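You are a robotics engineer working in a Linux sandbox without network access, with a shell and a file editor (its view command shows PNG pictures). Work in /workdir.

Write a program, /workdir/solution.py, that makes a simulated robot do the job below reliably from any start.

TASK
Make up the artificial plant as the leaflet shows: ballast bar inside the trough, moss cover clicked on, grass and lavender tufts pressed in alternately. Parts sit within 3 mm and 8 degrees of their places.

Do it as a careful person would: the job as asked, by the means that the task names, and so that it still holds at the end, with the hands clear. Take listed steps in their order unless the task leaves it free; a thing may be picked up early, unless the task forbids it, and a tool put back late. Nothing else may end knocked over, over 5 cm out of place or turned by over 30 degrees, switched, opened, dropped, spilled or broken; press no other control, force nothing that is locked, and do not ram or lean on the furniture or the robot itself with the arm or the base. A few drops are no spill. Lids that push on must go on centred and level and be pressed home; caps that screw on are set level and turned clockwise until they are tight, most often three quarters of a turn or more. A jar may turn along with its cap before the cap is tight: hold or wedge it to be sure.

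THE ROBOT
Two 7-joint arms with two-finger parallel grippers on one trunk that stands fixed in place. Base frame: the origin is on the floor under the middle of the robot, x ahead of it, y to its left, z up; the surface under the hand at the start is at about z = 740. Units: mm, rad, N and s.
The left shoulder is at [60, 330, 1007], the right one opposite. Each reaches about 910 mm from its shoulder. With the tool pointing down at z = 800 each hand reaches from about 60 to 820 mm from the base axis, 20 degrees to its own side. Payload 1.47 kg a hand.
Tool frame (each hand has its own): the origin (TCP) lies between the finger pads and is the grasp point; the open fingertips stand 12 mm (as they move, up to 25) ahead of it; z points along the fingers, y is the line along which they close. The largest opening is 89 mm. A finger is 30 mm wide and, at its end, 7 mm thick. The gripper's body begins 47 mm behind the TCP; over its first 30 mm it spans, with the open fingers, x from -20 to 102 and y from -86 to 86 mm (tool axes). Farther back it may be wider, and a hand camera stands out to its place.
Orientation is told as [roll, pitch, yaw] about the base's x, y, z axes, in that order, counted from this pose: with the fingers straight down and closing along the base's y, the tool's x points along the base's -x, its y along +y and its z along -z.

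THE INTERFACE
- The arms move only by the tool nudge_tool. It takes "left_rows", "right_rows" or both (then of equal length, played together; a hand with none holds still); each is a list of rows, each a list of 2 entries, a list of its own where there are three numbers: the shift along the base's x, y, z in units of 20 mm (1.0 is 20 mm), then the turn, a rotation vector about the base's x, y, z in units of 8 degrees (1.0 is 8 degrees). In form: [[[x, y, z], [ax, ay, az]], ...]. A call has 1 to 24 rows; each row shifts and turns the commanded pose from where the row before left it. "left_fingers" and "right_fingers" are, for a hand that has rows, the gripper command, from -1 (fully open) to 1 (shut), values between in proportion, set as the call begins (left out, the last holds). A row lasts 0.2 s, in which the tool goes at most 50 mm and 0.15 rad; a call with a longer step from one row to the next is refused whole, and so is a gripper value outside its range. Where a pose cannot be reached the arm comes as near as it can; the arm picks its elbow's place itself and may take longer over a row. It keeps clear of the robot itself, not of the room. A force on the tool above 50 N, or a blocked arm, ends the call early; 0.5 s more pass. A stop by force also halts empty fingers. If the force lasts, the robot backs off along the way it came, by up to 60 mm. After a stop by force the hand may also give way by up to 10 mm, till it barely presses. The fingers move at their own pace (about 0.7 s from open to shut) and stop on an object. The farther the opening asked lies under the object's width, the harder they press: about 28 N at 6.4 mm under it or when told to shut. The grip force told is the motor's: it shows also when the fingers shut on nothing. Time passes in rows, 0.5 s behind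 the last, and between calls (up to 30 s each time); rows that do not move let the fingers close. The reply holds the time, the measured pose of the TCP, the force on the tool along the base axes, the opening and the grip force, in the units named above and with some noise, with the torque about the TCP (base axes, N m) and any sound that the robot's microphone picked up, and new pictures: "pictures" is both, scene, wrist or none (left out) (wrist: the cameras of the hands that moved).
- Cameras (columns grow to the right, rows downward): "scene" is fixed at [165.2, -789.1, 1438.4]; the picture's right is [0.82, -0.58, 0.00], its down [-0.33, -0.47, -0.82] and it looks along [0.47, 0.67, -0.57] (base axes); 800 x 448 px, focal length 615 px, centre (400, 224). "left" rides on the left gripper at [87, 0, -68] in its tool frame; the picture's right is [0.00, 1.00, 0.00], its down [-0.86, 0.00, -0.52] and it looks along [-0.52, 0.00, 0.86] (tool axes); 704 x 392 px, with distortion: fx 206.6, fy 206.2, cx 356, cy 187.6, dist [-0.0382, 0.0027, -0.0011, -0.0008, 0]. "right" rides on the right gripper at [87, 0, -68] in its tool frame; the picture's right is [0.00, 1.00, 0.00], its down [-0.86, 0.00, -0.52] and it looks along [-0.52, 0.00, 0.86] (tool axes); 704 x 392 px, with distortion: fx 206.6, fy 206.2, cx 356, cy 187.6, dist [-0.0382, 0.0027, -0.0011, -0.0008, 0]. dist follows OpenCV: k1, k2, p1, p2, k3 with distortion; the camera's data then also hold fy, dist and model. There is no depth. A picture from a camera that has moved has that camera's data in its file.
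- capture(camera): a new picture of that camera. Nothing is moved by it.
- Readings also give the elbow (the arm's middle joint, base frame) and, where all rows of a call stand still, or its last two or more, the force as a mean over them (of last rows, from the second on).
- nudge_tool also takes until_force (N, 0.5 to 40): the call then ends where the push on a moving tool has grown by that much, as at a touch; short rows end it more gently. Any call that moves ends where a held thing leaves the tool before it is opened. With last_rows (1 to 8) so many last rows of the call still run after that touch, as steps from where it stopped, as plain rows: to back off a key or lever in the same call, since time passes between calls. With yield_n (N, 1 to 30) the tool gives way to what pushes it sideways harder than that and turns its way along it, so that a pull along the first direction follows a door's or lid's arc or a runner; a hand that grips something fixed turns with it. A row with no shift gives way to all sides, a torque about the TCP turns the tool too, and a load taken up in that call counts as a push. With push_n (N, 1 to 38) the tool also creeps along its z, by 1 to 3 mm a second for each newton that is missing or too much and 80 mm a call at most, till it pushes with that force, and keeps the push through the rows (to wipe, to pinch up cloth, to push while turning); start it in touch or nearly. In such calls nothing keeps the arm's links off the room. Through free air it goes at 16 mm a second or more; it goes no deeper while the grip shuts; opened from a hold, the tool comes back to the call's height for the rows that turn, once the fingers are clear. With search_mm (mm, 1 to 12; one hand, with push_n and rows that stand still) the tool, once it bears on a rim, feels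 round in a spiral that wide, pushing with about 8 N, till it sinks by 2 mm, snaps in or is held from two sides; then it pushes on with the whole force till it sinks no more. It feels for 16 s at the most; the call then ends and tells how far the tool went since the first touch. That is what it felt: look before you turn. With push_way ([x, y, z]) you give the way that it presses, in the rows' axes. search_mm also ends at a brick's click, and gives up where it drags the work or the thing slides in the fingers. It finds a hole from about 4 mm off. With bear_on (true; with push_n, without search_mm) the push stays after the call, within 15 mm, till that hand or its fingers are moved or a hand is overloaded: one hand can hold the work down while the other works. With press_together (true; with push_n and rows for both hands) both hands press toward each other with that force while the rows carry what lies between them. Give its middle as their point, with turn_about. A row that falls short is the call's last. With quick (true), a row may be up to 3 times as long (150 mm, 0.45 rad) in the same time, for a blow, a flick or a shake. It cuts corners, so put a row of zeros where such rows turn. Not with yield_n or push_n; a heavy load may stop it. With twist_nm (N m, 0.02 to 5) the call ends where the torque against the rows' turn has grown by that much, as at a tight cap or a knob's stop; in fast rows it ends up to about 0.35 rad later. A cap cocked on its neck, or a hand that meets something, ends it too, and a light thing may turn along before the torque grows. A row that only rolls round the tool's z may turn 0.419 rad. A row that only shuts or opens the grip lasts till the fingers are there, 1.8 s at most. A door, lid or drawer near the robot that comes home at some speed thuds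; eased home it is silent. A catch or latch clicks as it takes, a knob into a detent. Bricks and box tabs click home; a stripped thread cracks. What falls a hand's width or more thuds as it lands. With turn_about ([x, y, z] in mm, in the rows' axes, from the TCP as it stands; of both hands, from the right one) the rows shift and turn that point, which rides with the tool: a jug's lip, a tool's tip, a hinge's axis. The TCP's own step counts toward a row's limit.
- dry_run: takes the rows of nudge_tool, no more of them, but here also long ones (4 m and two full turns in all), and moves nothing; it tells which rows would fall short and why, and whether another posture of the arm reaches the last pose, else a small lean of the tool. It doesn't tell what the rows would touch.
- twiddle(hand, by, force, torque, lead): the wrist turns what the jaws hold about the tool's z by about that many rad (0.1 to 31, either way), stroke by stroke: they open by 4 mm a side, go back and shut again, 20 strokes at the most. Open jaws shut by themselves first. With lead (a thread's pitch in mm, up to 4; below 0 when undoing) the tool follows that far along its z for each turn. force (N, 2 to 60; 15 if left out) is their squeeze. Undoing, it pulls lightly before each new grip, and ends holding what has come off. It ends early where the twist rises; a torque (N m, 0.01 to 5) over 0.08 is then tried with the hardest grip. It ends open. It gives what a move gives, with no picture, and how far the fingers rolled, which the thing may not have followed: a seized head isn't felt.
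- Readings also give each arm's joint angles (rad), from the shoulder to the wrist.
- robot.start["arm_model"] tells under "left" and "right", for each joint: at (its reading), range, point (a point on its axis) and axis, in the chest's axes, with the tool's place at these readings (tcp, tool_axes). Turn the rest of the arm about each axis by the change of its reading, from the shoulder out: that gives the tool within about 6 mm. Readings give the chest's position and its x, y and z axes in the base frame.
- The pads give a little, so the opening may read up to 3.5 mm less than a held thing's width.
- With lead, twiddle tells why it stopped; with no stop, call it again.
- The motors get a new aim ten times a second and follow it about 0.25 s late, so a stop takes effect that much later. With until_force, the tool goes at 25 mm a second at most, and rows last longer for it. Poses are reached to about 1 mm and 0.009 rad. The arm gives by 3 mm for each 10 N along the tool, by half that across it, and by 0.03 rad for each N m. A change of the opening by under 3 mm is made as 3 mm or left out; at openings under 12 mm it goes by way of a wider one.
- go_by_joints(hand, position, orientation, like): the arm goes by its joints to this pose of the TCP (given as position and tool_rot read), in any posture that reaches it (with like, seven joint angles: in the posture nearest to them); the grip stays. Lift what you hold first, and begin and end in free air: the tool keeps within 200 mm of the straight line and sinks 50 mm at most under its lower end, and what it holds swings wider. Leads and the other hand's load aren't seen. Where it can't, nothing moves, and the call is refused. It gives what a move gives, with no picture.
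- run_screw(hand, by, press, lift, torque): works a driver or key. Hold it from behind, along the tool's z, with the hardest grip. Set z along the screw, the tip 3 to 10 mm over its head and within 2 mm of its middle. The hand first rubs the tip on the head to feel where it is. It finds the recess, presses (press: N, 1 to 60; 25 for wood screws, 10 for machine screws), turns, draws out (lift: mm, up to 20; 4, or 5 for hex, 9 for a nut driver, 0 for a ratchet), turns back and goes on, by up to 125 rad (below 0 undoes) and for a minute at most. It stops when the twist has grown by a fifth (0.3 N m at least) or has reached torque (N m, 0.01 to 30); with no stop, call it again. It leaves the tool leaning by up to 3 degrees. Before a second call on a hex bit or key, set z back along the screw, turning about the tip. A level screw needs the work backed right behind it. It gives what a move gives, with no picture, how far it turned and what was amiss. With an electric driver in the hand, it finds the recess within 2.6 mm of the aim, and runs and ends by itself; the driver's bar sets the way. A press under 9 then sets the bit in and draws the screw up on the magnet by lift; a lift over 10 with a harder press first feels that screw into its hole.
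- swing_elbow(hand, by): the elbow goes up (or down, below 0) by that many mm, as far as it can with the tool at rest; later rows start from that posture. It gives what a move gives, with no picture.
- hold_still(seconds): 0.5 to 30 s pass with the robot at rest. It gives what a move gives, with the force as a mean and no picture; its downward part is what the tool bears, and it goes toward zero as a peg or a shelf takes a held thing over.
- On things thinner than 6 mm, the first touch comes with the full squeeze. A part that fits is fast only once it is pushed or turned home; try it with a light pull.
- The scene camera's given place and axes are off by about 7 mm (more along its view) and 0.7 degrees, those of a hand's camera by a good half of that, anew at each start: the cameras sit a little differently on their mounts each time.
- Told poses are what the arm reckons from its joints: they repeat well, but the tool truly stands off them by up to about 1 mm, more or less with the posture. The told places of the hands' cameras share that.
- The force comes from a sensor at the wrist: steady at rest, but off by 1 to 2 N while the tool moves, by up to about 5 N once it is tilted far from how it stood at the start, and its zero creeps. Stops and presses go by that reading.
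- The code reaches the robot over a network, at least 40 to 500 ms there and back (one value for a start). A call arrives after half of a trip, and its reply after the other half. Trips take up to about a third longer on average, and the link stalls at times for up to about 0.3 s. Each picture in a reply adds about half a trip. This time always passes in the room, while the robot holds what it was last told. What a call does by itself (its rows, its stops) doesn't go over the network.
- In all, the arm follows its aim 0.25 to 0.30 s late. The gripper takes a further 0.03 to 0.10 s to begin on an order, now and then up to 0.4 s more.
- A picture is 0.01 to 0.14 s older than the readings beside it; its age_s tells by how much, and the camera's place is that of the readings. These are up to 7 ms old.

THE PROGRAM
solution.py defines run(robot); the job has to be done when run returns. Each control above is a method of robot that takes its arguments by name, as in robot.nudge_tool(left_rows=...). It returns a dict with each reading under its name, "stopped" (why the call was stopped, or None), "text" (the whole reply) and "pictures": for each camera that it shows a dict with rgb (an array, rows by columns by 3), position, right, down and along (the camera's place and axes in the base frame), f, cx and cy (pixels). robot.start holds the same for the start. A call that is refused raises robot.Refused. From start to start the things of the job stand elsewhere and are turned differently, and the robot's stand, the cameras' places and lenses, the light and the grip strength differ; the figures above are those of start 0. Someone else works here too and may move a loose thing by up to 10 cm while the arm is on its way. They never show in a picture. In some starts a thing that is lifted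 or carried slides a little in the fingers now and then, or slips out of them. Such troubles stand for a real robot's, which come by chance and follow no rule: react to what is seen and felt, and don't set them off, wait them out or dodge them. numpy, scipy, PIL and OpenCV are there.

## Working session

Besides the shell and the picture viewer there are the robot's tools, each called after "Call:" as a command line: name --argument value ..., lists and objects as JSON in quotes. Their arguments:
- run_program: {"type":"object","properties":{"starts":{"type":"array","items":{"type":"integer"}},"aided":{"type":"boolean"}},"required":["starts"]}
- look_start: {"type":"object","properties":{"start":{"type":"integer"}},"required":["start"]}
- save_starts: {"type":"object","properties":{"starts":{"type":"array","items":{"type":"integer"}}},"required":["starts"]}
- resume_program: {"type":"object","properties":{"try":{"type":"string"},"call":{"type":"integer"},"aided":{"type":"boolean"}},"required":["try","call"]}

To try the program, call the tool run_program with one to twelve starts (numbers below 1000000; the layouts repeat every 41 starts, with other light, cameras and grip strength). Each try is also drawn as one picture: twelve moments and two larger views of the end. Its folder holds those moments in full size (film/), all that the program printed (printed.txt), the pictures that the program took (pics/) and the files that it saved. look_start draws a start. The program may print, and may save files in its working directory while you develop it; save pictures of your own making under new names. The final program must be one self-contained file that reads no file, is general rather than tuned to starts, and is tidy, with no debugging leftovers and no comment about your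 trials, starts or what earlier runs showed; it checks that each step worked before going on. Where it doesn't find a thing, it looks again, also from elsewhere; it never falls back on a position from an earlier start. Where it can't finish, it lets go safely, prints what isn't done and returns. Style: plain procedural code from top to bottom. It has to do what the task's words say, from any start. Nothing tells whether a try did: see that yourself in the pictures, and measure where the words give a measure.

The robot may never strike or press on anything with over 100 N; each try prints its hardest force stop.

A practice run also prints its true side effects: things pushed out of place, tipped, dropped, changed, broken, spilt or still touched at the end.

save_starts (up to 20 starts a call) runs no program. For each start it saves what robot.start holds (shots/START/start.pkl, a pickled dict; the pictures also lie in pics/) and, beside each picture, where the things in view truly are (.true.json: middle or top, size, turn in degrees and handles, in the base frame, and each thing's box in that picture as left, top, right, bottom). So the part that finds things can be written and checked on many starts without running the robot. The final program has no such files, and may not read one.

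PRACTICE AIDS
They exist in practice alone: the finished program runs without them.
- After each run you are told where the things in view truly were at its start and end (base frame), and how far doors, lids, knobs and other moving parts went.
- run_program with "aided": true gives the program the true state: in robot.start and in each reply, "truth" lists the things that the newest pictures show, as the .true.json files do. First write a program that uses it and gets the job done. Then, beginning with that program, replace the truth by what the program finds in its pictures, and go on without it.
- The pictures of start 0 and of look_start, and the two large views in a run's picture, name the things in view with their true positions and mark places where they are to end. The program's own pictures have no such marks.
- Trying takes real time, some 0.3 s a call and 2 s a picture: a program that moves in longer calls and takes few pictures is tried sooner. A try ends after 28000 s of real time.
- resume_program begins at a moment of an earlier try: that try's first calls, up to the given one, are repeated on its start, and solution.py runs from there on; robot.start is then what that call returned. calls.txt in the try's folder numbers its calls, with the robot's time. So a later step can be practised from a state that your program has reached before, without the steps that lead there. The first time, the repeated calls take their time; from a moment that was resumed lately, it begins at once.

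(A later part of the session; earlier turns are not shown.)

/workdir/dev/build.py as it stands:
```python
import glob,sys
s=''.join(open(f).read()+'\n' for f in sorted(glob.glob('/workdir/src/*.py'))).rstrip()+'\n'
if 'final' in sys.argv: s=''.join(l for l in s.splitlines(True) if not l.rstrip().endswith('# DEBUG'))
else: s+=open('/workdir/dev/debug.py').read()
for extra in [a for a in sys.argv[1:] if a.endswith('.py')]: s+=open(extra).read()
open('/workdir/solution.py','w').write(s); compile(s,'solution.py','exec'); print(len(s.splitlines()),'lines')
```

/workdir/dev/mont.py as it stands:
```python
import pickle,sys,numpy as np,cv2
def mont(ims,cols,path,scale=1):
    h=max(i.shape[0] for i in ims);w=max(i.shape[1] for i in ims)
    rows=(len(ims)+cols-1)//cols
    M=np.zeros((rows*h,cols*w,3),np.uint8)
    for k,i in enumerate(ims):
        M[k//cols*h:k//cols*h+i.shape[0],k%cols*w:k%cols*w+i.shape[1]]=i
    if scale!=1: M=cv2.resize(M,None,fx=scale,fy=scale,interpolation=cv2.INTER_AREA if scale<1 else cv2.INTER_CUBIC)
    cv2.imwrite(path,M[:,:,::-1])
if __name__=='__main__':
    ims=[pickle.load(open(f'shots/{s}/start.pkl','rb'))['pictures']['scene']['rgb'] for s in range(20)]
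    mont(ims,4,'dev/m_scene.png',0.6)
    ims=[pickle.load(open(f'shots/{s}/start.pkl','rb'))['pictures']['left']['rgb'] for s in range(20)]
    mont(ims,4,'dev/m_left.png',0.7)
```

```bash
cd /workdir && sed -n 1590,2000p solution.py; cat dev/debug.py
```

```text
                    return hand, first, last, axes
    return None


def sweep_out(tuft):
    """Pushes a tuft that no hand can take into the open with the shut fingertips."""
    plan = sweep_plan(tuft)
    if plan is None:
        raise Setback(f"neither hand can get at the {tuft['kind']} tuft")
    hand, first, last, axes = plan
    park(OTHER[hand])
    set_fingers(hand, 0)
    if lower(hand, first, axes, 4, 0) < 4:
        move(hand, last, step=5, until_force=6)
    release(hand, 0)
    park(hand)
    survey()


def choose_tuft(kind):
    """The tuft to take next, the hand to take it with and whether by its collar; None if there is no grip on any."""
    for by_collar in (True, False):
        options = [(grip[0] + 20 * (tuft["score"] < 0.25), tuft, hand)
                   for tuft in state["tufts"] if tuft["kind"] == kind and (by_collar or not tuft.get("moved"))
                   for hand in (["left"] if by_collar else HANDS)
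                   for grip in [tuft_grip(hand, tuft, by_collar)] if grip]
        if options:
            return *min(options, key=lambda option: option[0])[1:], by_collar
    return None


def fetch_tuft(kind):
    """Takes a tuft of this kind by its collar with the left hand, first laying it out in the open if need be."""
    examined = None, None
    for _ in range(8):
        tufts = [tuft for tuft in state["tufts"] if tuft["kind"] == kind]
        if not tufts:
            raise Setback(f"no {kind} tuft is to be seen")
        choice = choose_tuft(kind)
        if choice is None:
            tuft = max(tufts, key=lambda tuft: tuft["score"] + state["dice"].uniform(0, 0.2))
            hand = "left" if tuft["origin"][1] > 0 else "right"
            if tuft is examined[0]:
                sweep_out(tuft)
            else:
                examined = examine(hand, tuft, outward(hand, tuft["origin"])), hand
            continue
        tuft, hand, by_collar = choice
        grip = tuft_grip(hand, tuft, by_collar)
        if tuft is not examined[0] or hand != examined[1]:
            tuft = examine(hand, tuft, bearing(grip[2][:, 0]))
            examined, grip = (tuft, hand), tuft_grip(hand, tuft, by_collar)
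            if not grip or tuft["kind"] != kind:
                continue
        grasp(hand, tuft, *grip[1:], (10, 23) if by_collar else (24, 36))
        state["held"][hand] = between_fingers(state["held"][hand])
        nudge(hand, 25 * UP, step=8)
        if by_collar:
            return
        put_down(hand)
        state["tufts"][-1].update(score=1.0, moved=True)
    raise Setback(f"no {kind} tuft could be taken by its collar")


def between_fingers(held):
    """A held tuft, set squarely into the plane between the fingers."""
    direction = unit(held["axes"][:, 0] * (1, 0, 1))
    axes = np.column_stack([direction, (0, 1, 0), np.cross(direction, (0, 1, 0))])
    return dict(held, origin=held["origin"] * (1, 0, 1), axes=axes)


def droop(held):
    """How far a tuft held by its collar has swung from across the fingers towards their tips."""
    return np.arctan2(held["axes"][2, 0], -held["axes"][0, 0])


def find_offered(views):
    """Where the tuft is in the left hand, however it may have swung between the fingers."""
    position, axes = pose("left")
    held, pad = state["held"]["left"], gap("left") / 2
    views = [in_hand(view, "left") for view in views]
    side = np.sign(camera(views[0])[0][1])
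    blot(views[0], lattice([(-15, 15), (side * pad, side * (pad + 9)), (-30, fingertips(2 * pad))], 60), 1)
    score = silhouette(views, held)

    def guesses(changes):
        angles = 20 * DEG + changes[:, 4]
        directions = unit(np.column_stack([-np.cos(angles), changes[:, 5], np.sin(angles)]))
        return (0, 0, 18) + changes[:, :3] - COLLAR_HOLD * directions, directions

    change = search(lambda changes: score(*guesses(changes)), np.array([3, 1, 3.5, 0, 0.7, 0.03]))
    tips, directions = guesses(change[None])
    tuft = dict(tuft_at(held["kind"], tips[0], directions[0]), score=score(tips, directions)[0])
    return absolute(tuft, position, axes)


def facing(tuft):
    """The right hand's axes for taking an offered tuft end on, its camera away from the left hand."""
    return frame(-tuft["axes"][:, 0], -tuft["axes"][:, 2])


def from_the_side(tuft):
    """The right hand's pose from which its camera sees an offered tuft broadside."""
    axes = hand_down(-25 * DEG, -32 * DEG)
    return along(tuft, 45.0) + 168 * level(-25 * DEG) + 109 * UP - axes @ CAMERA, axes


def meeting_pose(held):
    """The left hand's pose for the hand-over: as low as there is room for both hands, with the tuft's head up."""
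    axes = hand_down(np.pi / 2, -np.clip(droop(held) + 65 * DEG, 40 * DEG, 95 * DEG))
    tall = [thing for thing in others() if top(thing) > LOW + 4]
    for z, y, x in itertools.product((845, 875, 910, 950, 1000), (40, 0, 80, -40, -80), (475, 445, 415)):
        position = np.array([x, y, z], float)
        tuft = absolute(held, position, axes)
        takes = [from_the_side(tuft)] + [(along(tuft, s), facing(tuft)) for s in (67.0, 150.0)]
        points = np.vstack([position + bulk("left") @ axes.T]
                           + [place + hand_shape(OPEN) @ spin.T for place, spin in takes])
        if (points[:, 2].min() > LOW + 10 and clearance(points, tall) > 35 and reachable("left", position, axes)
                and all(reachable("right", *take, 628) for take in takes)):
            return position, axes
    raise Setback("there is no room for the hands to meet")


def offer():
    """Holds the tuft out and finds it with the right camera. Gives its place."""
    for _ in range(3):
        held = state["held"]["left"]
        position, axes = meeting_pose(held)
        travel("left", position, axes)
        move("left", position, step=20)
        tuft = absolute(held, *pose("left"))
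        position, axes = from_the_side(tuft)
        travel("right", position + (0, -40, 20), axes)
        move("right", position)
        views = [look("right")]
        move("right", along(tuft, 150.0), facing(tuft))
        views.append(look("right"))
        check_hold("left")
        seen = find_offered(views)
        if seen["score"] < 0.15:
            break
        state["held"]["left"] = dict(between_fingers(relative(seen, *pose("left"))), width=held["width"])
        if abs(droop(state["held"]["left"]) - droop(held)) < 12 * DEG:
            return seen
        nudge("right", (0, -130, 30))
    raise Setback("the tuft in the left hand is not to be made out")


def hand_over():
    """Passes the tuft from the left hand to the right, which takes it by the head, end on."""
    tuft = offer()
    axes, (position, left_axes) = facing(tuft), pose("left")
    left = position + hand_shape(gap("left")) @ left_axes.T
    hold = next((hold for hold in np.arange(67.0, 80) if
                 cdist(along(tuft, hold) + hand_shape(32) @ axes.T, left).min() > 8), 80.0)
    move("right", along(tuft, 125.0), axes, opening=58, rest=2)
    if not move("right", along(tuft, hold), step=6, until_force=5):
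        nudge("right", -60 * axes[:, 2], step=15)
        raise Setback("the right hand met the tuft before its fingers were round it")
    width = set_fingers("right", 0)
    if not 26 < width < 36:
        set_fingers("right", 58)
        nudge("right", -60 * axes[:, 2], step=15)
        raise Setback("the right hand did not get hold of the tuft")
    state["held"] = {"left": None, "right": dict(relative(tuft, *pose("right")), width=width)}
    set_fingers("left", 45)
    nudge("left", -35 * left_axes[:, 2], step=12)
    nudge("left", (0, 60, 0), step=20, opening=OPEN)


def in_hand(view, hand):
    """The view with its place told in a hand's own axes."""
    position, axes = pose(hand)
    return dict(view, eye=(view["eye"] - position) @ axes, axes=axes.T @ view["axes"])


def inspect_held(spot, guess):
    """Finds how the tuft sits in the right hand, which turns it round before the left camera.

    Gives the right camera's first view of it.
    """
    spot, watching, views = at_height(spot, 955), hand_down(np.pi / 2, -55 * DEG), []
    post = (0, 165, -72) - watching @ CAMERA
    while room(spot + post, watching, OPEN, others()) < 12:
        spot = spot + 10 * UP
    travel("left", spot + post + (0, 60, 0), watching)
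    travel("right", spot, hand_down(-120 * DEG))
    move("left", spot + post, step=20)
    first = look("right", past_load=False)
    for heading in (-120, -45, 30):
        move("right", spot, hand_down(heading * DEG))
        views.append(in_hand(look("left"), "right"))
    own = in_hand(look("right", past_load=False), "right")
    nudge("left", (0, 90, 0))
    check_hold("right")
    held = fit_peg(settle_tuft(guess, views, (8, 3, 4, 0, 0.15, 0.15), HEAD_HOLD, False), own, views)
    _, aside, ahead = held["origin"]
    if held["agree"] < 2 or held["axes"][2, 0] > -np.cos(20 * DEG) or abs(aside) > 8 or not 50 < ahead < 85:
        raise Setback("the tuft does not sit well in the right hand")
    state["held"]["right"] = held
    return first


def sits_alike(before, after):
    """Tells whether two views of the right camera show the tuft at the same place between the fingers."""
    kind = state["held"]["right"]["kind"]
    windows = [cv2.GaussianBlur(likeness(view, kind), (0, 0), 3)[215:365, 335:378].ravel() for view in (before, after)]
    return np.corrcoef(windows)[0, 1] > 0.78


def planting_pose(planter, number, held):
    """The right hand's pose with the tuft upright and its tip at a socket's mouth; None if it cannot get there."""
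    socket, options = on(planter, SOCKETS[number]), []
    leaflet = [state["things"][name] for name in state["things"] if name == "leaflet"]
    for heading in bearing(planter["axes"][:, 0]) + np.array([0, np.pi]):
        axes = hand_down(heading)
        axes = turn(swing(axes @ held["axes"][:, 0], UP)) @ axes
        position = socket - axes @ held["origin"]
        if reachable("right", position + 15 * UP, axes, 632) and room(position - SEATED * UP, axes, 50, leaflet) > 4:
            options.append((abs(wrap(heading - outward("right", socket))), position, axes))
    return min(options, key=lambda option: option[0])[1:] if options else None


def find_socket(number):
    """Sets the planter by its rings, seen from beside this socket or else from right over it. Gives that view."""
    planter = state["things"]["planter"]
    target = planting_pose(planter, number, state["held"]["right"])
    if target is None:
        raise Setback("the socket is out of reach")
    axes = hand_down(bearing(target[1][:, 0]))
    side = np.sign(axes[:, 1] @ (MEETING[0] - planter["origin"]) + 1e-6)
    for aside in (70, 30, 0):
        view = look_from("right", on(planter, SOCKETS[number]) + axes @ ((7, side * aside, -194) - CAMERA), axes)
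        seen = fit_rings(planter, [view], (6, 6, 0, 0, 0, 0.01))
        if number in seen["rings"] and seen["error"] < 1 and not state["planted"].intersection(seen["rings"]):
            state["things"]["planter"] = seen
            return view
    raise Setback("the planter is not where it was")


def press_in(number):
    """Lowers the peg into its socket, feeling round for the hole if it misses, and presses it till it snaps.

    The aim is corrected by how far off the holes were for the tufts before. Tells whether it found the hole.
    """
    position, axes = planting_pose(state["things"]["planter"], number, state["held"]["right"])
    usual = axes @ np.sum(state["misses"], axis=0) / (len(state["misses"]) - 0.7)
    offsets = [at_height(usual, 0) + radius * level(angle) for radius, count in ((0, 1), (2.6, 6), (5, 10))
               for angle in np.arange(count) * 2 * np.pi / count]
    miss = feel_in(position, axes, offsets, SEATED)
    if miss is None:
        return False
    state["misses"].append(miss @ axes)
    state["planted"].add(number)
    if not press_home((17, 24)):
        state["loose"].add(number)
    release("right", 50)
    return True


def press_again(number):
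    """Takes a tuft that stands in its socket squarely by the head and presses it home."""
    park("left")
    target = planting_pose(state["things"]["planter"], number, UPRIGHT)
    if target is None:
        raise Setback("the socket is out of reach")
    position, axes = target[0] - SEATED * UP, target[1]
    travel("right", position, axes)
    state["hanging"], state["heard"] = force_at_rest("right")[2], []
    grasp("right", planted([number])[0], position, axes, 50, (26, 36))
    fast = press_home((17, 24, 32)) or holds_fast()
    release("right", 50)
    if not fast:
        raise Setback("the tuft does not snap in")
    state["loose"].remove(number)


def set_in(number):
    """Brings a tuft of the right kind from the table into a socket."""
    fetch_tuft(KINDS[number % 2])
    hand_over()
    spot, received = state["aim"]["right"][0], state["held"]["right"]
    for _ in range(3):
        view = inspect_held(spot, received)
        park("left")
        if sits_alike(view, find_socket(number)) and press_in(number):
            return
    raise Setback("the tuft does not find its socket")


def check_row():
    """Sees which sockets have a tuft of their kind standing over them. One that fell in there counts as loose."""
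    park("left")
    planter = state["things"]["planter"]
    views = [look_over("right", planter, aside) for aside in (110, 0)]
    check_unmoved(views)
    for number, socket in enumerate(SOCKETS):
        head = on(planter, socket + lattice([(-6, 6), (-6, 6), (45, 60)], 4))
        shown = evidence(views, "bloom" if number % 2 else "blade", head).mean()
        if shown < -0.6:
            state["planted"].discard(number)
            state["loose"].discard(number)
        elif shown > 0.5 and number not in state["planted"]:
            state["planted"].add(number)
            state["loose"].add(number)
            state["tufts"] = [tuft for tuft in state["tufts"] if cdist(head, body(tuft)).min() > 25]


def plant(number):
    if state["attempt"]:
        check_row()
    if number not in state["planted"]:
        set_in(number)
    if number in state["loose"]:
        press_again(number)


def clear_round_planter():
    """Moves the planter into the open if a socket is out of reach or its tufts would stand in the hands' way."""
    planter = state["things"]["planter"]
    in_reach = all(stretch("right", on(planter, SOCKETS[number]) + 90 * UP, DOWN_POSE) < 615
                   and planting_pose(planter, number, UPRIGHT) for number in (0, 3, 6))
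    hindered = any(not tuft_grip("left", tuft, True, others(tuft) + planted(range(7)), least=5)
                   for tuft in state["tufts"] if distance(planter, along(tuft, 45.0)) < 150)
    if hindered or not in_reach or distance(planter, MEETING).min() < 110:
        shift_box("planter")


# ---------------------------------------------------------------- the job

def begin(robot):
    """Sets up what the program keeps track of: the robot, the things on the table and the steps that are done."""
    start = robot.start
    state.update(robot=robot, reading=start, heard=[], chest=np.array(start["chest position"], float),
                 table={}, things={}, tufts=[], planted=set(), loose=set(), parts=["bar", "cover", "trough"], surveys=0,
                 setback=None, misses=[np.zeros(3)], dice=np.random.default_rng(0))
    state["arms"] = {hand: {key: np.array(value, float) for key, value in start["arm_model"][hand].items()}
                     for hand in HANDS}
    state["aim"] = {hand: pose(hand) for hand in HANDS}
    state["mount"] = {hand: np.zeros(6) for hand in HANDS}
    state["held"] = {hand: None for hand in HANDS}


def free_hands():
    """Puts down what the hands hold, and takes them up and out of the way."""
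    for hand in ("right", "left"):
        state["aim"][hand] = pose(hand)
        if not holds(hand):
            release(hand, min(gap(hand) + 16, OPEN))
            park(hand)
    for hand in HANDS:
        if state["held"][hand]:
            put_down(hand)
            park(hand)


def persist(step, *arguments):
    """Does a step; after a setback frees the hands, looks the table over and tries again. Tells whether it worked.

    A refused call counts as a setback, and so does a fit that has nothing to go by (ValueError).
    """
    for attempt in range(12):
        state["attempt"] = attempt
        try:
            if state["setback"]:
                free_hands()
                survey()
                state["setback"] = None
            step(*arguments)
            return True
        except (Setback, state["robot"].Refused, ValueError) as setback:
            print(f"Setback: {setback}.")
            state["setback"] = setback
    return False


def unfinished():
    """The sockets in which no tuft is fast yet, in the leaflet's order."""
    return [number for number in (0, 2, 4, 6, 1, 3, 5) if number not in state["planted"] - state["loose"]]


def assemble():
    """Goes through the leaflet's steps. Gives what is left undone."""
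    if not (persist(survey) and persist(calibrate, "right", "cover") and persist(put_bar_in)):
        return "the bar, the cover and the tufts"
    if not persist(click_cover_on):
        return "the cover and the tufts"
    persist(clear_round_planter)
    if not (persist(calibrate, "left", "planter") and persist(survey)):
        return "the tufts"
    for _ in range(2):
        for number in unfinished():
            persist(plant, number)
        persist(check_row)
        if not unfinished():
            break
    return ", ".join(f"the {KINDS[number % 2]} tuft of socket {number + 1}" for number in unfinished())


def run(robot):
    begin(robot)
    for hand in HANDS:
        by_joints(hand, np.array([400, 260 * SIDE[hand], 1030.0]), hand_down(0.0, 12 * DEG))
    undone = assemble()
    state["setback"] = None
    persist(free_hands)
    print(f"Not done: {undone}." if undone else "The plant is made up.")


import pickle, time
np.set_printoptions(precision=2, suppress=True, linewidth=200)
KEPT = []
NOTES = open("notes.txt", "w")
def note(*items):
    print(f"{state['reading']['time']:.0f}", *[f"{i:.2f}" if isinstance(i, float) else i for i in items], file=NOTES, flush=True)
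def show(t):
    if t["kind"] in KINDS:
        return f"<{t['kind'][0]} {along(t,45.).round(1)} h{bearing(t['axes'][:,0])/DEG:.0f} s{slope(t)/DEG:.0f} q{t.get('score',0):.2f}>"
    return f"<{t['kind']} {t['origin'].round(1)} h{bearing(t['axes'][:,0])/DEG:.1f}>"
def keep(tag, **data):
    if "views" in data:
        data["views"] = [dict(v, classes={}, tint=v["tint"].astype(np.float16)) for v in data["views"]]
    KEPT.append(1)
    data.update(tag=tag, mount=dict(state["mount"]), truth=state["reading"].get("truth"))
    if len(KEPT) <= 8:
        pickle.dump(data, open(f"keep_{len(KEPT):02d}_{tag}.pkl", "wb"))
def true_tuft(hand, camera=None):
    if "truth" not in state["reading"]: return None
    r = state["robot"].capture(camera=camera or hand)
    p, a = pose(hand)
    ts = sorted([t for t in r.get("truth", []) if "tuft" in t["name"] and "rack" not in t["name"]], key=lambda t: np.linalg.norm(p - t["centre"]))
    if not ts: return None
    t = ts[0]
    return t["name"][0], t["centre"], t["yaw"], t["tilt"], (np.array(t["centre"]) - p) @ a, gap(hand), state["reading"][hand + "_gripper_force"]
```

```bash
cd /workdir && python3 dev/build.py
```

```text
2058 lines
```

Call:
run_program --starts '[194,199,200,201,202,203,205,206,207,208,209,210]'

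```text
start 194: the program ran to its end; ended at 1737 s after 955 calls; force stops 0; side effects: none; picture: runs/044_start194/film.png
truly, at the start (base frame, mm): plant trough middle [565.0, -40.0, 765.0], turned -91.0 degrees; ballast bar middle [513.0, -388.0, 754.0], turned 136.0 degrees; moss cover middle [590.0, -253.0, 748.0], turned -1.0 degrees; grass tuft middle [669.0, 422.0, 753.0], turned -60.0 degrees; lavender tuft middle [665.0, 152.0, 753.0], turned 63.0 degrees; grass tuft middle [409.0, 14.0, 753.0], turned -105.0 degrees; lavender tuft middle [430.0, 385.0, 753.0], turned 166.0 degrees; grass tuft middle [450.0, -92.0, 753.0], turned -130.0 degrees; lavender tuft middle [309.0, 159.0, 753.0], turned 158.0 degrees; grass tuft middle [687.0, 285.0, 753.0], turned -109.0 degrees; tuft rack middle [550.0, 245.0, 748.0], turned -90.0 degrees; leaflet middle [851.0, 35.0, 873.0], turned -93.0 degrees
truly, at the end (base frame, mm): plant trough middle [603.0, -378.0, 765.0], turned -90.0 degrees; moss cover middle [603.0, -378.0, 791.0], turned 90.0 degrees; grass tuft middle [603.0, -495.0, 832.0], turned 163.0 degrees; lavender tuft middle [603.0, -378.0, 832.0], turned 77.0 degrees; grass tuft middle [603.0, -339.0, 832.0], turned -108.0 degrees; lavender tuft middle [603.0, -456.0, 832.0], turned 174.0 degrees; grass tuft middle [603.0, -417.0, 832.0], turned 135.0 degrees; lavender tuft middle [603.0, -300.0, 832.0], turned -115.0 degrees; grass tuft middle [603.0, -261.0, 832.0], turned -26.0 degrees; tuft rack middle [550.0, 245.0, 748.0], turned -90.0 degrees
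truly, parts that move: light switch rocker turns from -7 (shut) to 7 (open) degrees: 7 at the start, 7 to 7 on the way, 7 at the end
Setback: the grass slipped out of the right hand.
Setback: the grass slipped out of the left hand.
Setback: the grass slipped out of the left hand.
Setback: the lavender slipped out of the right hand.
Setback: the lavender slipped out of the right hand.
Setback: the lavender slipped out of the right hand.
The plant is made up.

start 199: the program ran to its end; ended at 1519 s after 852 calls; force stops 0; side effects: none; picture: runs/044_start199/film.png
truly, at the start (base frame, mm): plant trough middle [551.0, -94.0, 765.0], turned 3.0 degrees; ballast bar middle [581.0, -367.0, 754.0], turned -31.0 degrees; moss cover middle [559.0, -200.0, 748.0], turned 0.0 degrees; grass tuft middle [699.0, 107.0, 753.0], turned -178.0 degrees; lavender tuft middle [329.0, 276.0, 753.0], turned 47.0 degrees; grass tuft middle [707.0, 269.0, 753.0], turned 124.0 degrees; lavender tuft middle [437.0, 224.0, 753.0], turned 4.0 degrees; grass tuft middle [568.0, -5.0, 753.0], turned 177.0 degrees; lavender tuft middle [601.0, 64.0, 753.0], turned 172.0 degrees; grass tuft middle [440.0, 70.0, 753.0], turned 59.0 degrees; tuft rack middle [550.0, 295.0, 748.0], turned -90.0 degrees
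truly, at the end (base frame, mm): plant trough middle [549.0, -194.0, 765.0], turned -15.0 degrees; moss cover middle [549.0, -194.0, 791.0], turned -15.0 degrees; grass tuft middle [587.0, -204.0, 832.0], turned -137.0 degrees; lavender tuft middle [474.0, -174.0, 832.0], turned 149.0 degrees; grass tuft middle [663.0, -224.0, 832.0], turned -152.0 degrees; lavender tuft middle [625.0, -214.0, 832.0], turned -91.0 degrees; grass tuft middle [512.0, -184.0, 832.0], turned 25.0 degrees; lavender tuft middle [549.0, -194.0, 832.0], turned -89.0 degrees; grass tuft middle [436.0, -164.0, 832.0], turned -1.0 degrees; tuft rack middle [550.0, 295.0, 748.0], turned -90.0 degrees
truly, parts that move: light switch rocker turns from -7 (shut) to 7 (open) degrees: 7 at the start, 7 to 7 on the way, 7 at the end
Setback: the planter slipped out of the right hand.
Setback: the grass slipped out of the left hand.
Setback: the lavender slipped out of the left hand.
Setback: the lavender slipped out of the right hand.
Setback: the lavender slipped out of the right hand.
The plant is made up.

start 200: the program ran to its end; ended at 1156 s after 658 calls; force stops 0; side effects: none; picture: runs/044_start200/film.png
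truly, at the start (base frame, mm): plant trough middle [522.0, -115.0, 765.0], turned -168.0 degrees; ballast bar middle [672.0, -514.0, 754.0], turned 33.0 degrees; moss cover middle [598.0, -256.0, 748.0], turned 3.0 degrees; grass tuft middle [732.0, 322.0, 753.0], turned 105.0 degrees; lavender tuft middle [442.0, -22.0, 753.0], turned -90.0 degrees; grass tuft middle [714.0, 66.0, 753.0], turned -172.0 degrees; lavender tuft middle [598.0, 35.0, 753.0], turned 98.0 degrees; grass tuft middle [648.0, 184.0, 757.0], turned 92.0 degrees; lavender tuft middle [439.0, 238.0, 753.0], turned -21.0 degrees; grass tuft middle [595.0, 375.0, 753.0], turned 89.0 degrees; tuft rack middle [561.0, 189.0, 748.0], turned -115.0 degrees
truly, at the end (base frame, mm): plant trough middle [541.0, -199.0, 765.0], turned -150.0 degrees; moss cover middle [541.0, -199.0, 791.0], turned 30.0 degrees; grass tuft middle [440.0, -257.0, 832.0], turned -41.0 degrees; lavender tuft middle [474.0, -238.0, 832.0], turned -44.0 degrees; grass tuft middle [575.0, -179.0, 832.0], turned -16.0 degrees; lavender tuft middle [541.0, -199.0, 832.0], turned -100.0 degrees; grass tuft middle [642.0, -140.0, 832.0], turned -75.0 degrees; lavender tuft middle [609.0, -159.0, 832.0], turned -15.0 degrees; grass tuft middle [508.0, -218.0, 832.0], turned -74.0 degrees; tuft rack middle [561.0, 189.0, 748.0], turned -115.0 degrees
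The plant is made up.

start 201: the program ran to its end; ended at 1163 s after 651 calls; force stops 0; side effects: none; picture: runs/044_start201/film.png
truly, at the start (base frame, mm): plant trough middle [610.0, -30.0, 765.0], turned -90.0 degrees; ballast bar middle [497.0, -306.0, 754.0], turned 106.0 degrees; moss cover middle [732.0, -103.0, 748.0], turned 82.0 degrees; grass tuft middle [404.0, 223.0, 753.0], turned -115.0 degrees; lavender tuft middle [711.0, 185.0, 753.0], turned -138.0 degrees; grass tuft middle [423.0, 17.0, 753.0], turned 124.0 degrees; lavender tuft middle [523.0, -83.0, 753.0], turned -155.0 degrees; grass tuft middle [660.0, 277.0, 761.0], turned 114.0 degrees; lavender tuft middle [662.0, 334.0, 761.0], turned 123.0 degrees; grass tuft middle [702.0, 123.0, 753.0], turned 92.0 degrees; tuft rack middle [600.0, 245.0, 748.0], turned -90.0 degrees
truly, at the end (base frame, mm): plant trough middle [603.0, -340.0, 765.0], turned -120.0 degrees; moss cover middle [603.0, -340.0, 791.0], turned 60.0 degrees; grass tuft middle [545.0, -442.0, 832.0], turned -75.0 degrees; lavender tuft middle [642.0, -272.0, 832.0], turned -11.0 degrees; grass tuft middle [584.0, -374.0, 832.0], turned -46.0 degrees; lavender tuft middle [565.0, -408.0, 832.0], turned -74.0 degrees; grass tuft middle [661.0, -238.0, 832.0], turned -59.0 degrees; lavender tuft middle [603.0, -340.0, 832.0], turned -26.0 degrees; grass tuft middle [623.0, -306.0, 832.0], turned 9.0 degrees; tuft rack middle [600.0, 245.0, 748.0], turned -90.0 degrees
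Setback: the fingers did not shut on the bar.
The plant is made up.

start 202: the program ran to its end; ended at 1081 s after 593 calls; force stops 0; side effects: none; picture: runs/044_start202/film.png
truly, at the start (base frame, mm): plant trough middle [409.0, -35.0, 765.0], turned 77.0 degrees; ballast bar middle [587.0, -156.0, 754.0], turned 171.0 degrees; moss cover middle [567.0, -269.0, 748.0], turned 166.0 degrees; grass tuft middle [440.0, 337.0, 753.0], turned -67.0 degrees; lavender tuft middle [780.0, 374.0, 753.0], turned -6.0 degrees; grass tuft middle [319.0, 212.0, 753.0], turned -108.0 degrees; lavender tuft middle [321.0, 285.0, 753.0], turned 8.0 degrees; grass tuft middle [637.0, 68.0, 753.0], turned 159.0 degrees; lavender tuft middle [686.0, 282.0, 753.0], turned 172.0 degrees; grass tuft middle [650.0, -52.0, 753.0], turned -17.0 degrees; tuft rack middle [550.0, 245.0, 748.0], turned -90.0 degrees
truly, at the end (base frame, mm): plant trough middle [442.0, -361.0, 765.0], turned 90.0 degrees; moss cover middle [442.0, -361.0, 791.0], turned 90.0 degrees; grass tuft middle [441.0, -322.0, 832.0], turned -15.0 degrees; lavender tuft middle [442.0, -361.0, 832.0], turned 175.0 degrees; grass tuft middle [441.0, -244.0, 832.0], turned -17.0 degrees; lavender tuft middle [441.0, -283.0, 832.0], turned -9.0 degrees; grass tuft middle [442.0, -400.0, 832.0], turned 164.0 degrees; lavender tuft middle [442.0, -439.0, 832.0], turned 164.0 degrees; grass tuft middle [442.0, -478.0, 832.0], turned -154.0 degrees; tuft rack middle [550.0, 245.0, 748.0], turned -90.0 degrees
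The plant is made up.

start 203: the program ran to its end; ended at 1140 s after 607 calls; force stops 0; side effects: none; picture: runs/044_start203/film.png
truly, at the start (base frame, mm): plant trough middle [477.0, -66.0, 765.0], turned -144.0 degrees; ballast bar middle [614.0, -477.0, 754.0], turned 137.0 degrees; moss cover middle [558.0, -300.0, 748.0], turned -168.0 degrees; grass tuft middle [755.0, 142.0, 753.0], turned -89.0 degrees; lavender tuft middle [733.0, 368.0, 753.0], turned 112.0 degrees; grass tuft middle [692.0, -6.0, 753.0], turned 54.0 degrees; lavender tuft middle [717.0, 216.0, 753.0], turned -127.0 degrees; grass tuft middle [431.0, 102.0, 753.0], turned -103.0 degrees; lavender tuft middle [540.0, 149.0, 762.0], turned -94.0 degrees; grass tuft middle [445.0, 302.0, 753.0], turned 124.0 degrees; tuft rack middle [600.0, 195.0, 748.0], turned -90.0 degrees
truly, at the end (base frame, mm): plant trough middle [544.0, -260.0, 765.0], turned -150.0 degrees; moss cover middle [544.0, -260.0, 791.0], turned -150.0 degrees; grass tuft middle [645.0, -201.0, 832.0], turned -53.0 degrees; lavender tuft middle [544.0, -260.0, 832.0], turned -19.0 degrees; grass tuft middle [511.0, -279.0, 832.0], turned -68.0 degrees; lavender tuft middle [612.0, -221.0, 832.0], turned -72.0 degrees; grass tuft middle [443.0, -319.0, 832.0], turned -44.0 degrees; lavender tuft middle [477.0, -299.0, 832.0], turned -61.0 degrees; grass tuft middle [578.0, -240.0, 832.0], turned -76.0 degrees; tuft rack middle [600.0, 195.0, 748.0], turned -90.0 degrees
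truly, parts that move: light switch rocker turns from -7 (shut) to 7 (open) degrees: 7 at the start, 7 to 7 on the way, 7 at the end
The plant is made up.

start 205: the program ran to its end; ended at 1100 s after 613 calls; force stops 0; side effects: none; picture: runs/044_start205/film.png
truly, at the start (base frame, mm): plant trough middle [589.0, -123.0, 765.0], turned 0.0 degrees; ballast bar middle [714.0, -403.0, 754.0], turned -108.0 degrees; moss cover middle [574.0, -228.0, 748.0], turned -1.0 degrees; grass tuft middle [444.0, 322.0, 753.0], turned -173.0 degrees; lavender tuft middle [557.0, -2.0, 753.0], turned 3.0 degrees; grass tuft middle [441.0, 6.0, 753.0], turned -74.0 degrees; lavender tuft middle [672.0, 123.0, 753.0], turned 113.0 degrees; grass tuft middle [704.0, 20.0, 753.0], turned -71.0 degrees; lavender tuft middle [705.0, 271.0, 753.0], turned -50.0 degrees; grass tuft middle [385.0, 171.0, 753.0], turned 137.0 degrees; tuft rack middle [550.0, 245.0, 748.0], turned -90.0 degrees
truly, at the end (base frame, mm): plant trough middle [541.0, -300.0, 765.0], turned -31.0 degrees; moss cover middle [541.0, -300.0, 791.0], turned -31.0 degrees; grass tuft middle [440.0, -241.0, 832.0], turned -79.0 degrees; lavender tuft middle [474.0, -261.0, 832.0], turned -166.0 degrees; grass tuft middle [508.0, -280.0, 832.0], turned -109.0 degrees; lavender tuft middle [608.0, -340.0, 832.0], turned -128.0 degrees; grass tuft middle [642.0, -360.0, 832.0], turned -106.0 degrees; lavender tuft middle [541.0, -300.0, 832.0], turned -135.0 degrees; grass tuft middle [575.0, -320.0, 832.0], turned -144.0 degrees; tuft rack middle [550.0, 245.0, 748.0], turned -90.0 degrees
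The plant is made up.

start 206: the program ran to its end; ended at 1081 s after 650 calls; force stops 0; side effects: none; picture: runs/044_start206/film.png
truly, at the start (base frame, mm): plant trough middle [534.0, -152.0, 765.0], turned -8.0 degrees; ballast bar middle [638.0, -423.0, 754.0], turned 162.0 degrees; moss cover middle [573.0, -263.0, 748.0], turned 174.0 degrees; grass tuft middle [477.0, 309.0, 753.0], turned -13.0 degrees; lavender tuft middle [565.0, -14.0, 753.0], turned -89.0 degrees; grass tuft middle [670.0, 50.0, 753.0], turned -88.0 degrees; lavender tuft middle [690.0, 292.0, 753.0], turned 117.0 degrees; grass tuft middle [460.0, -10.0, 753.0], turned 19.0 degrees; lavender tuft middle [306.0, 22.0, 753.0], turned -105.0 degrees; grass tuft middle [673.0, 146.0, 753.0], turned -151.0 degrees; tuft rack middle [550.0, 245.0, 748.0], turned -90.0 degrees
truly, at the end (base frame, mm): plant trough middle [537.0, -152.0, 765.0], turned -9.0 degrees; moss cover middle [537.0, -152.0, 791.0], turned 171.0 degrees; grass tuft middle [421.0, -134.0, 832.0], turned -166.0 degrees; lavender tuft middle [614.0, -163.0, 832.0], turned -109.0 degrees; grass tuft middle [576.0, -158.0, 832.0], turned -53.0 degrees; lavender tuft middle [460.0, -140.0, 832.0], turned -146.0 degrees; grass tuft middle [499.0, -146.0, 832.0], turned -86.0 degrees; lavender tuft middle [537.0, -152.0, 832.0], turned -114.0 degrees; grass tuft middle [653.0, -169.0, 832.0], turned -86.0 degrees; tuft rack middle [550.0, 245.0, 748.0], turned -90.0 degrees
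Setback: the lavender slipped out of the left hand.
Setback: the right hand was stopped on its way.
The plant is made up.

start 207: the program ran to its end; ended at 1106 s after 663 calls; force stops 0; side effects: none; picture: runs/044_start207/film.png
truly, at the start (base frame, mm): plant trough middle [605.0, -49.0, 765.0], turned 172.0 degrees; ballast bar middle [676.0, -420.0, 754.0], turned 147.0 degrees; moss cover middle [533.0, -193.0, 748.0], turned 162.0 degrees; grass tuft middle [683.0, 116.0, 753.0], turned 9.0 degrees; lavender tuft middle [341.0, 88.0, 753.0], turned -165.0 degrees; grass tuft middle [581.0, 314.0, 760.0], turned -149.0 degrees; lavender tuft middle [424.0, 272.0, 753.0], turned -72.0 degrees; grass tuft middle [508.0, 377.0, 753.0], turned 77.0 degrees; lavender tuft middle [710.0, 223.0, 753.0], turned -172.0 degrees; grass tuft middle [668.0, 43.0, 753.0], turned 53.0 degrees; tuft rack middle [550.0, 195.0, 748.0], turned -90.0 degrees; leaflet middle [869.0, -80.0, 873.0], turned -90.0 degrees
truly, at the end (base frame, mm): plant trough middle [543.0, -339.0, 765.0], turned 150.0 degrees; moss cover middle [543.0, -339.0, 791.0], turned 150.0 degrees; grass tuft middle [644.0, -398.0, 832.0], turned -166.0 degrees; lavender tuft middle [543.0, -339.0, 832.0], turned -136.0 degrees; grass tuft middle [510.0, -320.0, 832.0], turned -78.0 degrees; lavender tuft middle [476.0, -300.0, 832.0], turned -76.0 degrees; grass tuft middle [442.0, -280.0, 832.0], turned 156.0 degrees; lavender tuft middle [611.0, -379.0, 832.0], turned -105.0 degrees; grass tuft middle [577.0, -359.0, 832.0], turned -106.0 degrees; tuft rack middle [550.0, 195.0, 748.0], turned -90.0 degrees
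Setback: the lavender slipped out of the left hand.
The plant is made up.

start 208: the program ran to its end; ended at 1052 s after 585 calls; force stops 0; side effects: none; picture: runs/044_start208/film.png
truly, at the start (base frame, mm): plant trough middle [619.0, 26.0, 765.0], turned -91.0 degrees; ballast bar middle [717.0, -388.0, 754.0], turned 3.0 degrees; moss cover middle [427.0, -192.0, 748.0], turned -49.0 degrees; grass tuft middle [833.0, 227.0, 753.0], turned -27.0 degrees; lavender tuft middle [461.0, 11.0, 753.0], turned -80.0 degrees; grass tuft middle [497.0, 155.0, 753.0], turned -91.0 degrees; lavender tuft middle [726.0, 475.0, 753.0], turned 85.0 degrees; grass tuft middle [742.0, 176.0, 753.0], turned -35.0 degrees; lavender tuft middle [732.0, 363.0, 753.0], turned -9.0 degrees; grass tuft middle [528.0, 442.0, 753.0], turned -42.0 degrees; tuft rack middle [600.0, 295.0, 748.0], turned -90.0 degrees
truly, at the end (base frame, mm): plant trough middle [643.0, -260.0, 765.0], turned -90.0 degrees; moss cover middle [643.0, -260.0, 791.0], turned -90.0 degrees; grass tuft middle [643.0, -143.0, 832.0], turned -18.0 degrees; lavender tuft middle [643.0, -338.0, 832.0], turned 151.0 degrees; grass tuft middle [643.0, -377.0, 832.0], turned 162.0 degrees; lavender tuft middle [643.0, -182.0, 832.0], turned -34.0 degrees; grass tuft middle [643.0, -221.0, 832.0], turned -31.0 degrees; lavender tuft middle [643.0, -260.0, 832.0], turned -9.0 degrees; grass tuft middle [643.0, -299.0, 832.0], turned 154.0 degrees; tuft rack middle [600.0, 295.0, 748.0], turned -90.0 degrees
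truly, parts that move: light switch rocker turns from -7 (shut) to 7 (open) degrees: 7 at the start, 7 to 7 on the way, 7 at the end
The plant is made up.

start 209: the program ran to its end; ended at 967 s after 585 calls; force stops 0; side effects: none; picture: runs/044_start209/film.png
truly, at the start (base frame, mm): plant trough middle [616.0, -120.0, 765.0], turned 5.0 degrees; ballast bar middle [555.0, -430.0, 754.0], turned 152.0 degrees; moss cover middle [573.0, -264.0, 748.0], turned 11.0 degrees; grass tuft middle [458.0, 4.0, 753.0], turned 145.0 degrees; lavender tuft middle [709.0, 58.0, 753.0], turned -128.0 degrees; grass tuft middle [453.0, 294.0, 753.0], turned -145.0 degrees; lavender tuft middle [410.0, 112.0, 753.0], turned 177.0 degrees; grass tuft middle [547.0, 5.0, 753.0], turned -3.0 degrees; lavender tuft middle [654.0, -23.0, 753.0], turned -76.0 degrees; grass tuft middle [693.0, 377.0, 753.0], turned -57.0 degrees; tuft rack middle [671.0, 237.0, 748.0], turned -98.0 degrees
truly, at the end (base frame, mm): plant trough middle [543.0, -279.0, 765.0], turned 30.0 degrees; moss cover middle [543.0, -279.0, 791.0], turned 30.0 degrees; grass tuft middle [441.0, -337.0, 832.0], turned -79.0 degrees; lavender tuft middle [475.0, -318.0, 832.0], turned -44.0 degrees; grass tuft middle [577.0, -260.0, 832.0], turned -74.0 degrees; lavender tuft middle [543.0, -279.0, 832.0], turned -103.0 degrees; grass tuft middle [509.0, -298.0, 832.0], turned -45.0 degrees; lavender tuft middle [611.0, -241.0, 832.0], turned -58.0 degrees; grass tuft middle [645.0, -221.0, 832.0], turned 99.0 degrees
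The plant is made up.

start 210: the program ran to its end; ended at 1262 s after 743 calls; force stops 0; side effects: none; picture: runs/044_start210/film.png
truly, at the start (base frame, mm): plant trough middle [591.0, -148.0, 765.0], turned -91.0 degrees; ballast bar middle [451.0, -555.0, 754.0], turned -6.0 degrees; moss cover middle [524.0, -414.0, 748.0], turned -176.0 degrees; grass tuft middle [627.0, 205.0, 761.0], turned 67.0 degrees; lavender tuft middle [406.0, -77.0, 753.0], turned -120.0 degrees; grass tuft middle [498.0, -16.0, 753.0], turned 172.0 degrees; lavender tuft middle [680.0, -47.0, 753.0], turned -30.0 degrees; grass tuft middle [335.0, 26.0, 753.0], turned 91.0 degrees; lavender tuft middle [743.0, 141.0, 753.0], turned -59.0 degrees; grass tuft middle [440.0, -146.0, 753.0], turned 92.0 degrees; tuft rack middle [565.0, 164.0, 748.0], turned -91.0 degrees
truly, at the end (base frame, mm): plant trough middle [602.0, -400.0, 765.0], turned -91.0 degrees; moss cover middle [602.0, -400.0, 791.0], turned -90.0 degrees; grass tuft middle [602.0, -361.0, 832.0], turned 60.0 degrees; lavender tuft middle [601.0, -478.0, 832.0], turned 143.0 degrees; grass tuft middle [602.0, -439.0, 832.0], turned 175.0 degrees; lavender tuft middle [602.0, -400.0, 832.0], turned -151.0 degrees; grass tuft middle [603.0, -283.0, 832.0], turned 17.0 degrees; lavender tuft middle [602.0, -322.0, 832.0], turned 34.0 degrees; grass tuft middle [601.0, -517.0, 832.0], turned -167.0 degrees; tuft rack middle [565.0, 164.0, 748.0], turned -91.0 degrees
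Setback: the cover slipped out of the right hand.
Setback: the grass slipped out of the left hand.
Setback: the grass slipped out of the right hand.
The plant is made up.
```

```bash
cd /workdir && grep -n -B8 -A4 "stopped on its way" runs/044_start206/notes.txt | cut -c1-420; echo ----; head -3 runs/044_start206/calls.txt | cut -c1-300; grep -n -i "stop\|block" runs/044_start206/calls.txt | cut -c1-260 | head -40; echo; grep -n -B4 -A3 "did not shut" runs/044_start201/notes.txt | cut -c1-300; echo; grep -n -B4 -A4 "planter slipped" runs/044_start199/notes.txt | cut -c1-400; cat dev/pics.py
```

```text
105-623 press 17 ['heard: snap'] [ 423.7 -134.1  852.4] [-3.8, -2.8, 16.8]
106-628 STEP plant (1,) 0
107-628 chosen <l [689.9 291.2 751.9] h27 s9 q0.42> left True 1.61 34
108-642 examine <l [689.1 291.6 753. ] h27 s11 q1.68>
109-656 grasp left lavender 14.00 [ 0.09 -0.03  0.9 ]
110-660 stopped stopped in row 7 (left hand): the held thing left the tool; the commanded p 0.00 [641.8 254.9 825.6]
111-660 Setback: the lavender slipped out of the left hand
112-665 stopped stopped in row 1 (left hand): the held thing left the tool; the commanded p 88.80 [ 399.5 -480.2 1000. ]
113:665 Setback: the right hand was stopped on its way
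114-694 box <planter [ 534.8 -151.8  799.5] h171.3> 0.99
115-694 box <rack [548.  245.8 757. ] h89.0> 0.98
116-694 rivals ('<l [653.1 296.1 786. ] h-117 s-78 q0.28>', array([0.02])) ('<l [627.  286.7 759.4] h9 s-11 q0.26>', array([0.22]))
117-694 survey <leaflet [828.6  -0.  871.7] h90.0> <planter [ 534.  -153.   799.5] h171.0> <rack [548.  245.8 757. ] h89.0> <l [564.  -14.4 752.1] h-174 s10 q0.58> <l [304.4  21.8 751.6] h171 s11 q0.41> <l [627.  286.7 759.4] h9 s-11 q0.26> <g [ 649.6 -171.3  832. ] h0 s90 q0.00> <g [ 572.6 -159.1  832. ] h0 s90 q0.00> <g [ 495.5 -146.9  832. ] h0 s90 q0.00> <g [ 418.5 -134.7  832. ] h0 s90 q0.00>
----
1 4.1 s go_by_joints
2 7.9 s go_by_joints
3 8.7 s nudge_tool

15-48 measure right <trough [608.6 -30.5 790. ] h89.8> 1.00 9.43 None None
16-54 box <bar [ 495.7 -305.7  768. ] h105.8> 1.00
17-54 measure right <bar [ 495.7 -305.7  768. ] h105.8> 1.00 4.06 None None
18-64 grasp right bar 20.10 [ 0.37 -0.61 -0.43]
19:66 Setback: the fingers did not shut on the bar
20-99 box <bar [ 426.6 -322.7  768. ] h107.5> 0.95
21-99 box <cover [ 735.3 -104.3  757. ] h79.5> 0.76
22-99 box askew 0 <cover [ 738.8 -108.2  760.4] h82.4> [ 0.04 -0.03  1.  ] 0.64

40-142 box <planter [551.  -92.6 799.5] h3.0> 1.00
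41-142 measure right <planter [551.2 -92.8 799.5] h2.9> 1.00 0.69 [0, 1, 2, 3, 4, 5, 6] 0.09
42-153 grasp right planter 58.10 [-0.06 -0.46 -0.25]
43-158 stopped stopped in row 12 (right hand): the held thing left the tool; the commanded 0.00 [ 541.4 -247.2  834.5]
44:158 Setback: the planter slipped out of the right hand
45-192 box <planter [ 547.5 -193.8  799.5] h165.0> 0.89
46-192 box <planter [593.7 641.9 799.5] h-0.1> 0.39
47-192 box <rack [551.  296.7 757. ] h90.1> 0.99
48-192 survey <leaflet [832.6  -8.  871.7] h90.0> <planter [ 547.4 -193.9  799.5] h165.1> <rack [551.  296.7 757. ] h90.1> <l [439.4 224.2 751.9] h-89 s9 q0.59> <l [603.4  66.9 752.1] h80 s10 q0.63> <g [569.4 -11.2 752.2] h89 s10 q0.59> <g [436.4  73.  751.9] h-36 s11 q0.53> <l [331.8 274.6 752.1] h-45 s10 q0.47> <g [702.4  98.6 752.1] h92 s10 q0.47> <g [704.1 260.4 752. ] h49 s9 q0.41>
import sys,glob,cv2,numpy as np
sys.path.insert(0,'dev')
from mont import mont
# usage: pics.py run cols scale t0 t1 [t0 t1 ...]
d=sys.argv[1]; fs=sorted(glob.glob(f"runs/{d}/pics/*.png"),key=lambda f:int(f.split("/")[-1].split("_")[0]))
caps=[l for l in open(f'runs/{d}/calls.txt') if 'capture' in l]
fs=fs[len(fs)-len(caps):]
T=list(map(float,sys.argv[4:])); ims=[]
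for l,f in zip(caps,fs):
    t=float(l.split()[1])
    if any(a<=t<=b for a,b in zip(T[::2],T[1::2])):
        im=cv2.imread(f)[:,:,::-1].copy(); cv2.putText(im,f'{l.strip()} {f.split("/")[-1]}',(5,20),0,0.6,(255,255,0),2); ims.append(im)
mont(ims,int(sys.argv[2]),'dev/a.png',float(sys.argv[3]))
```

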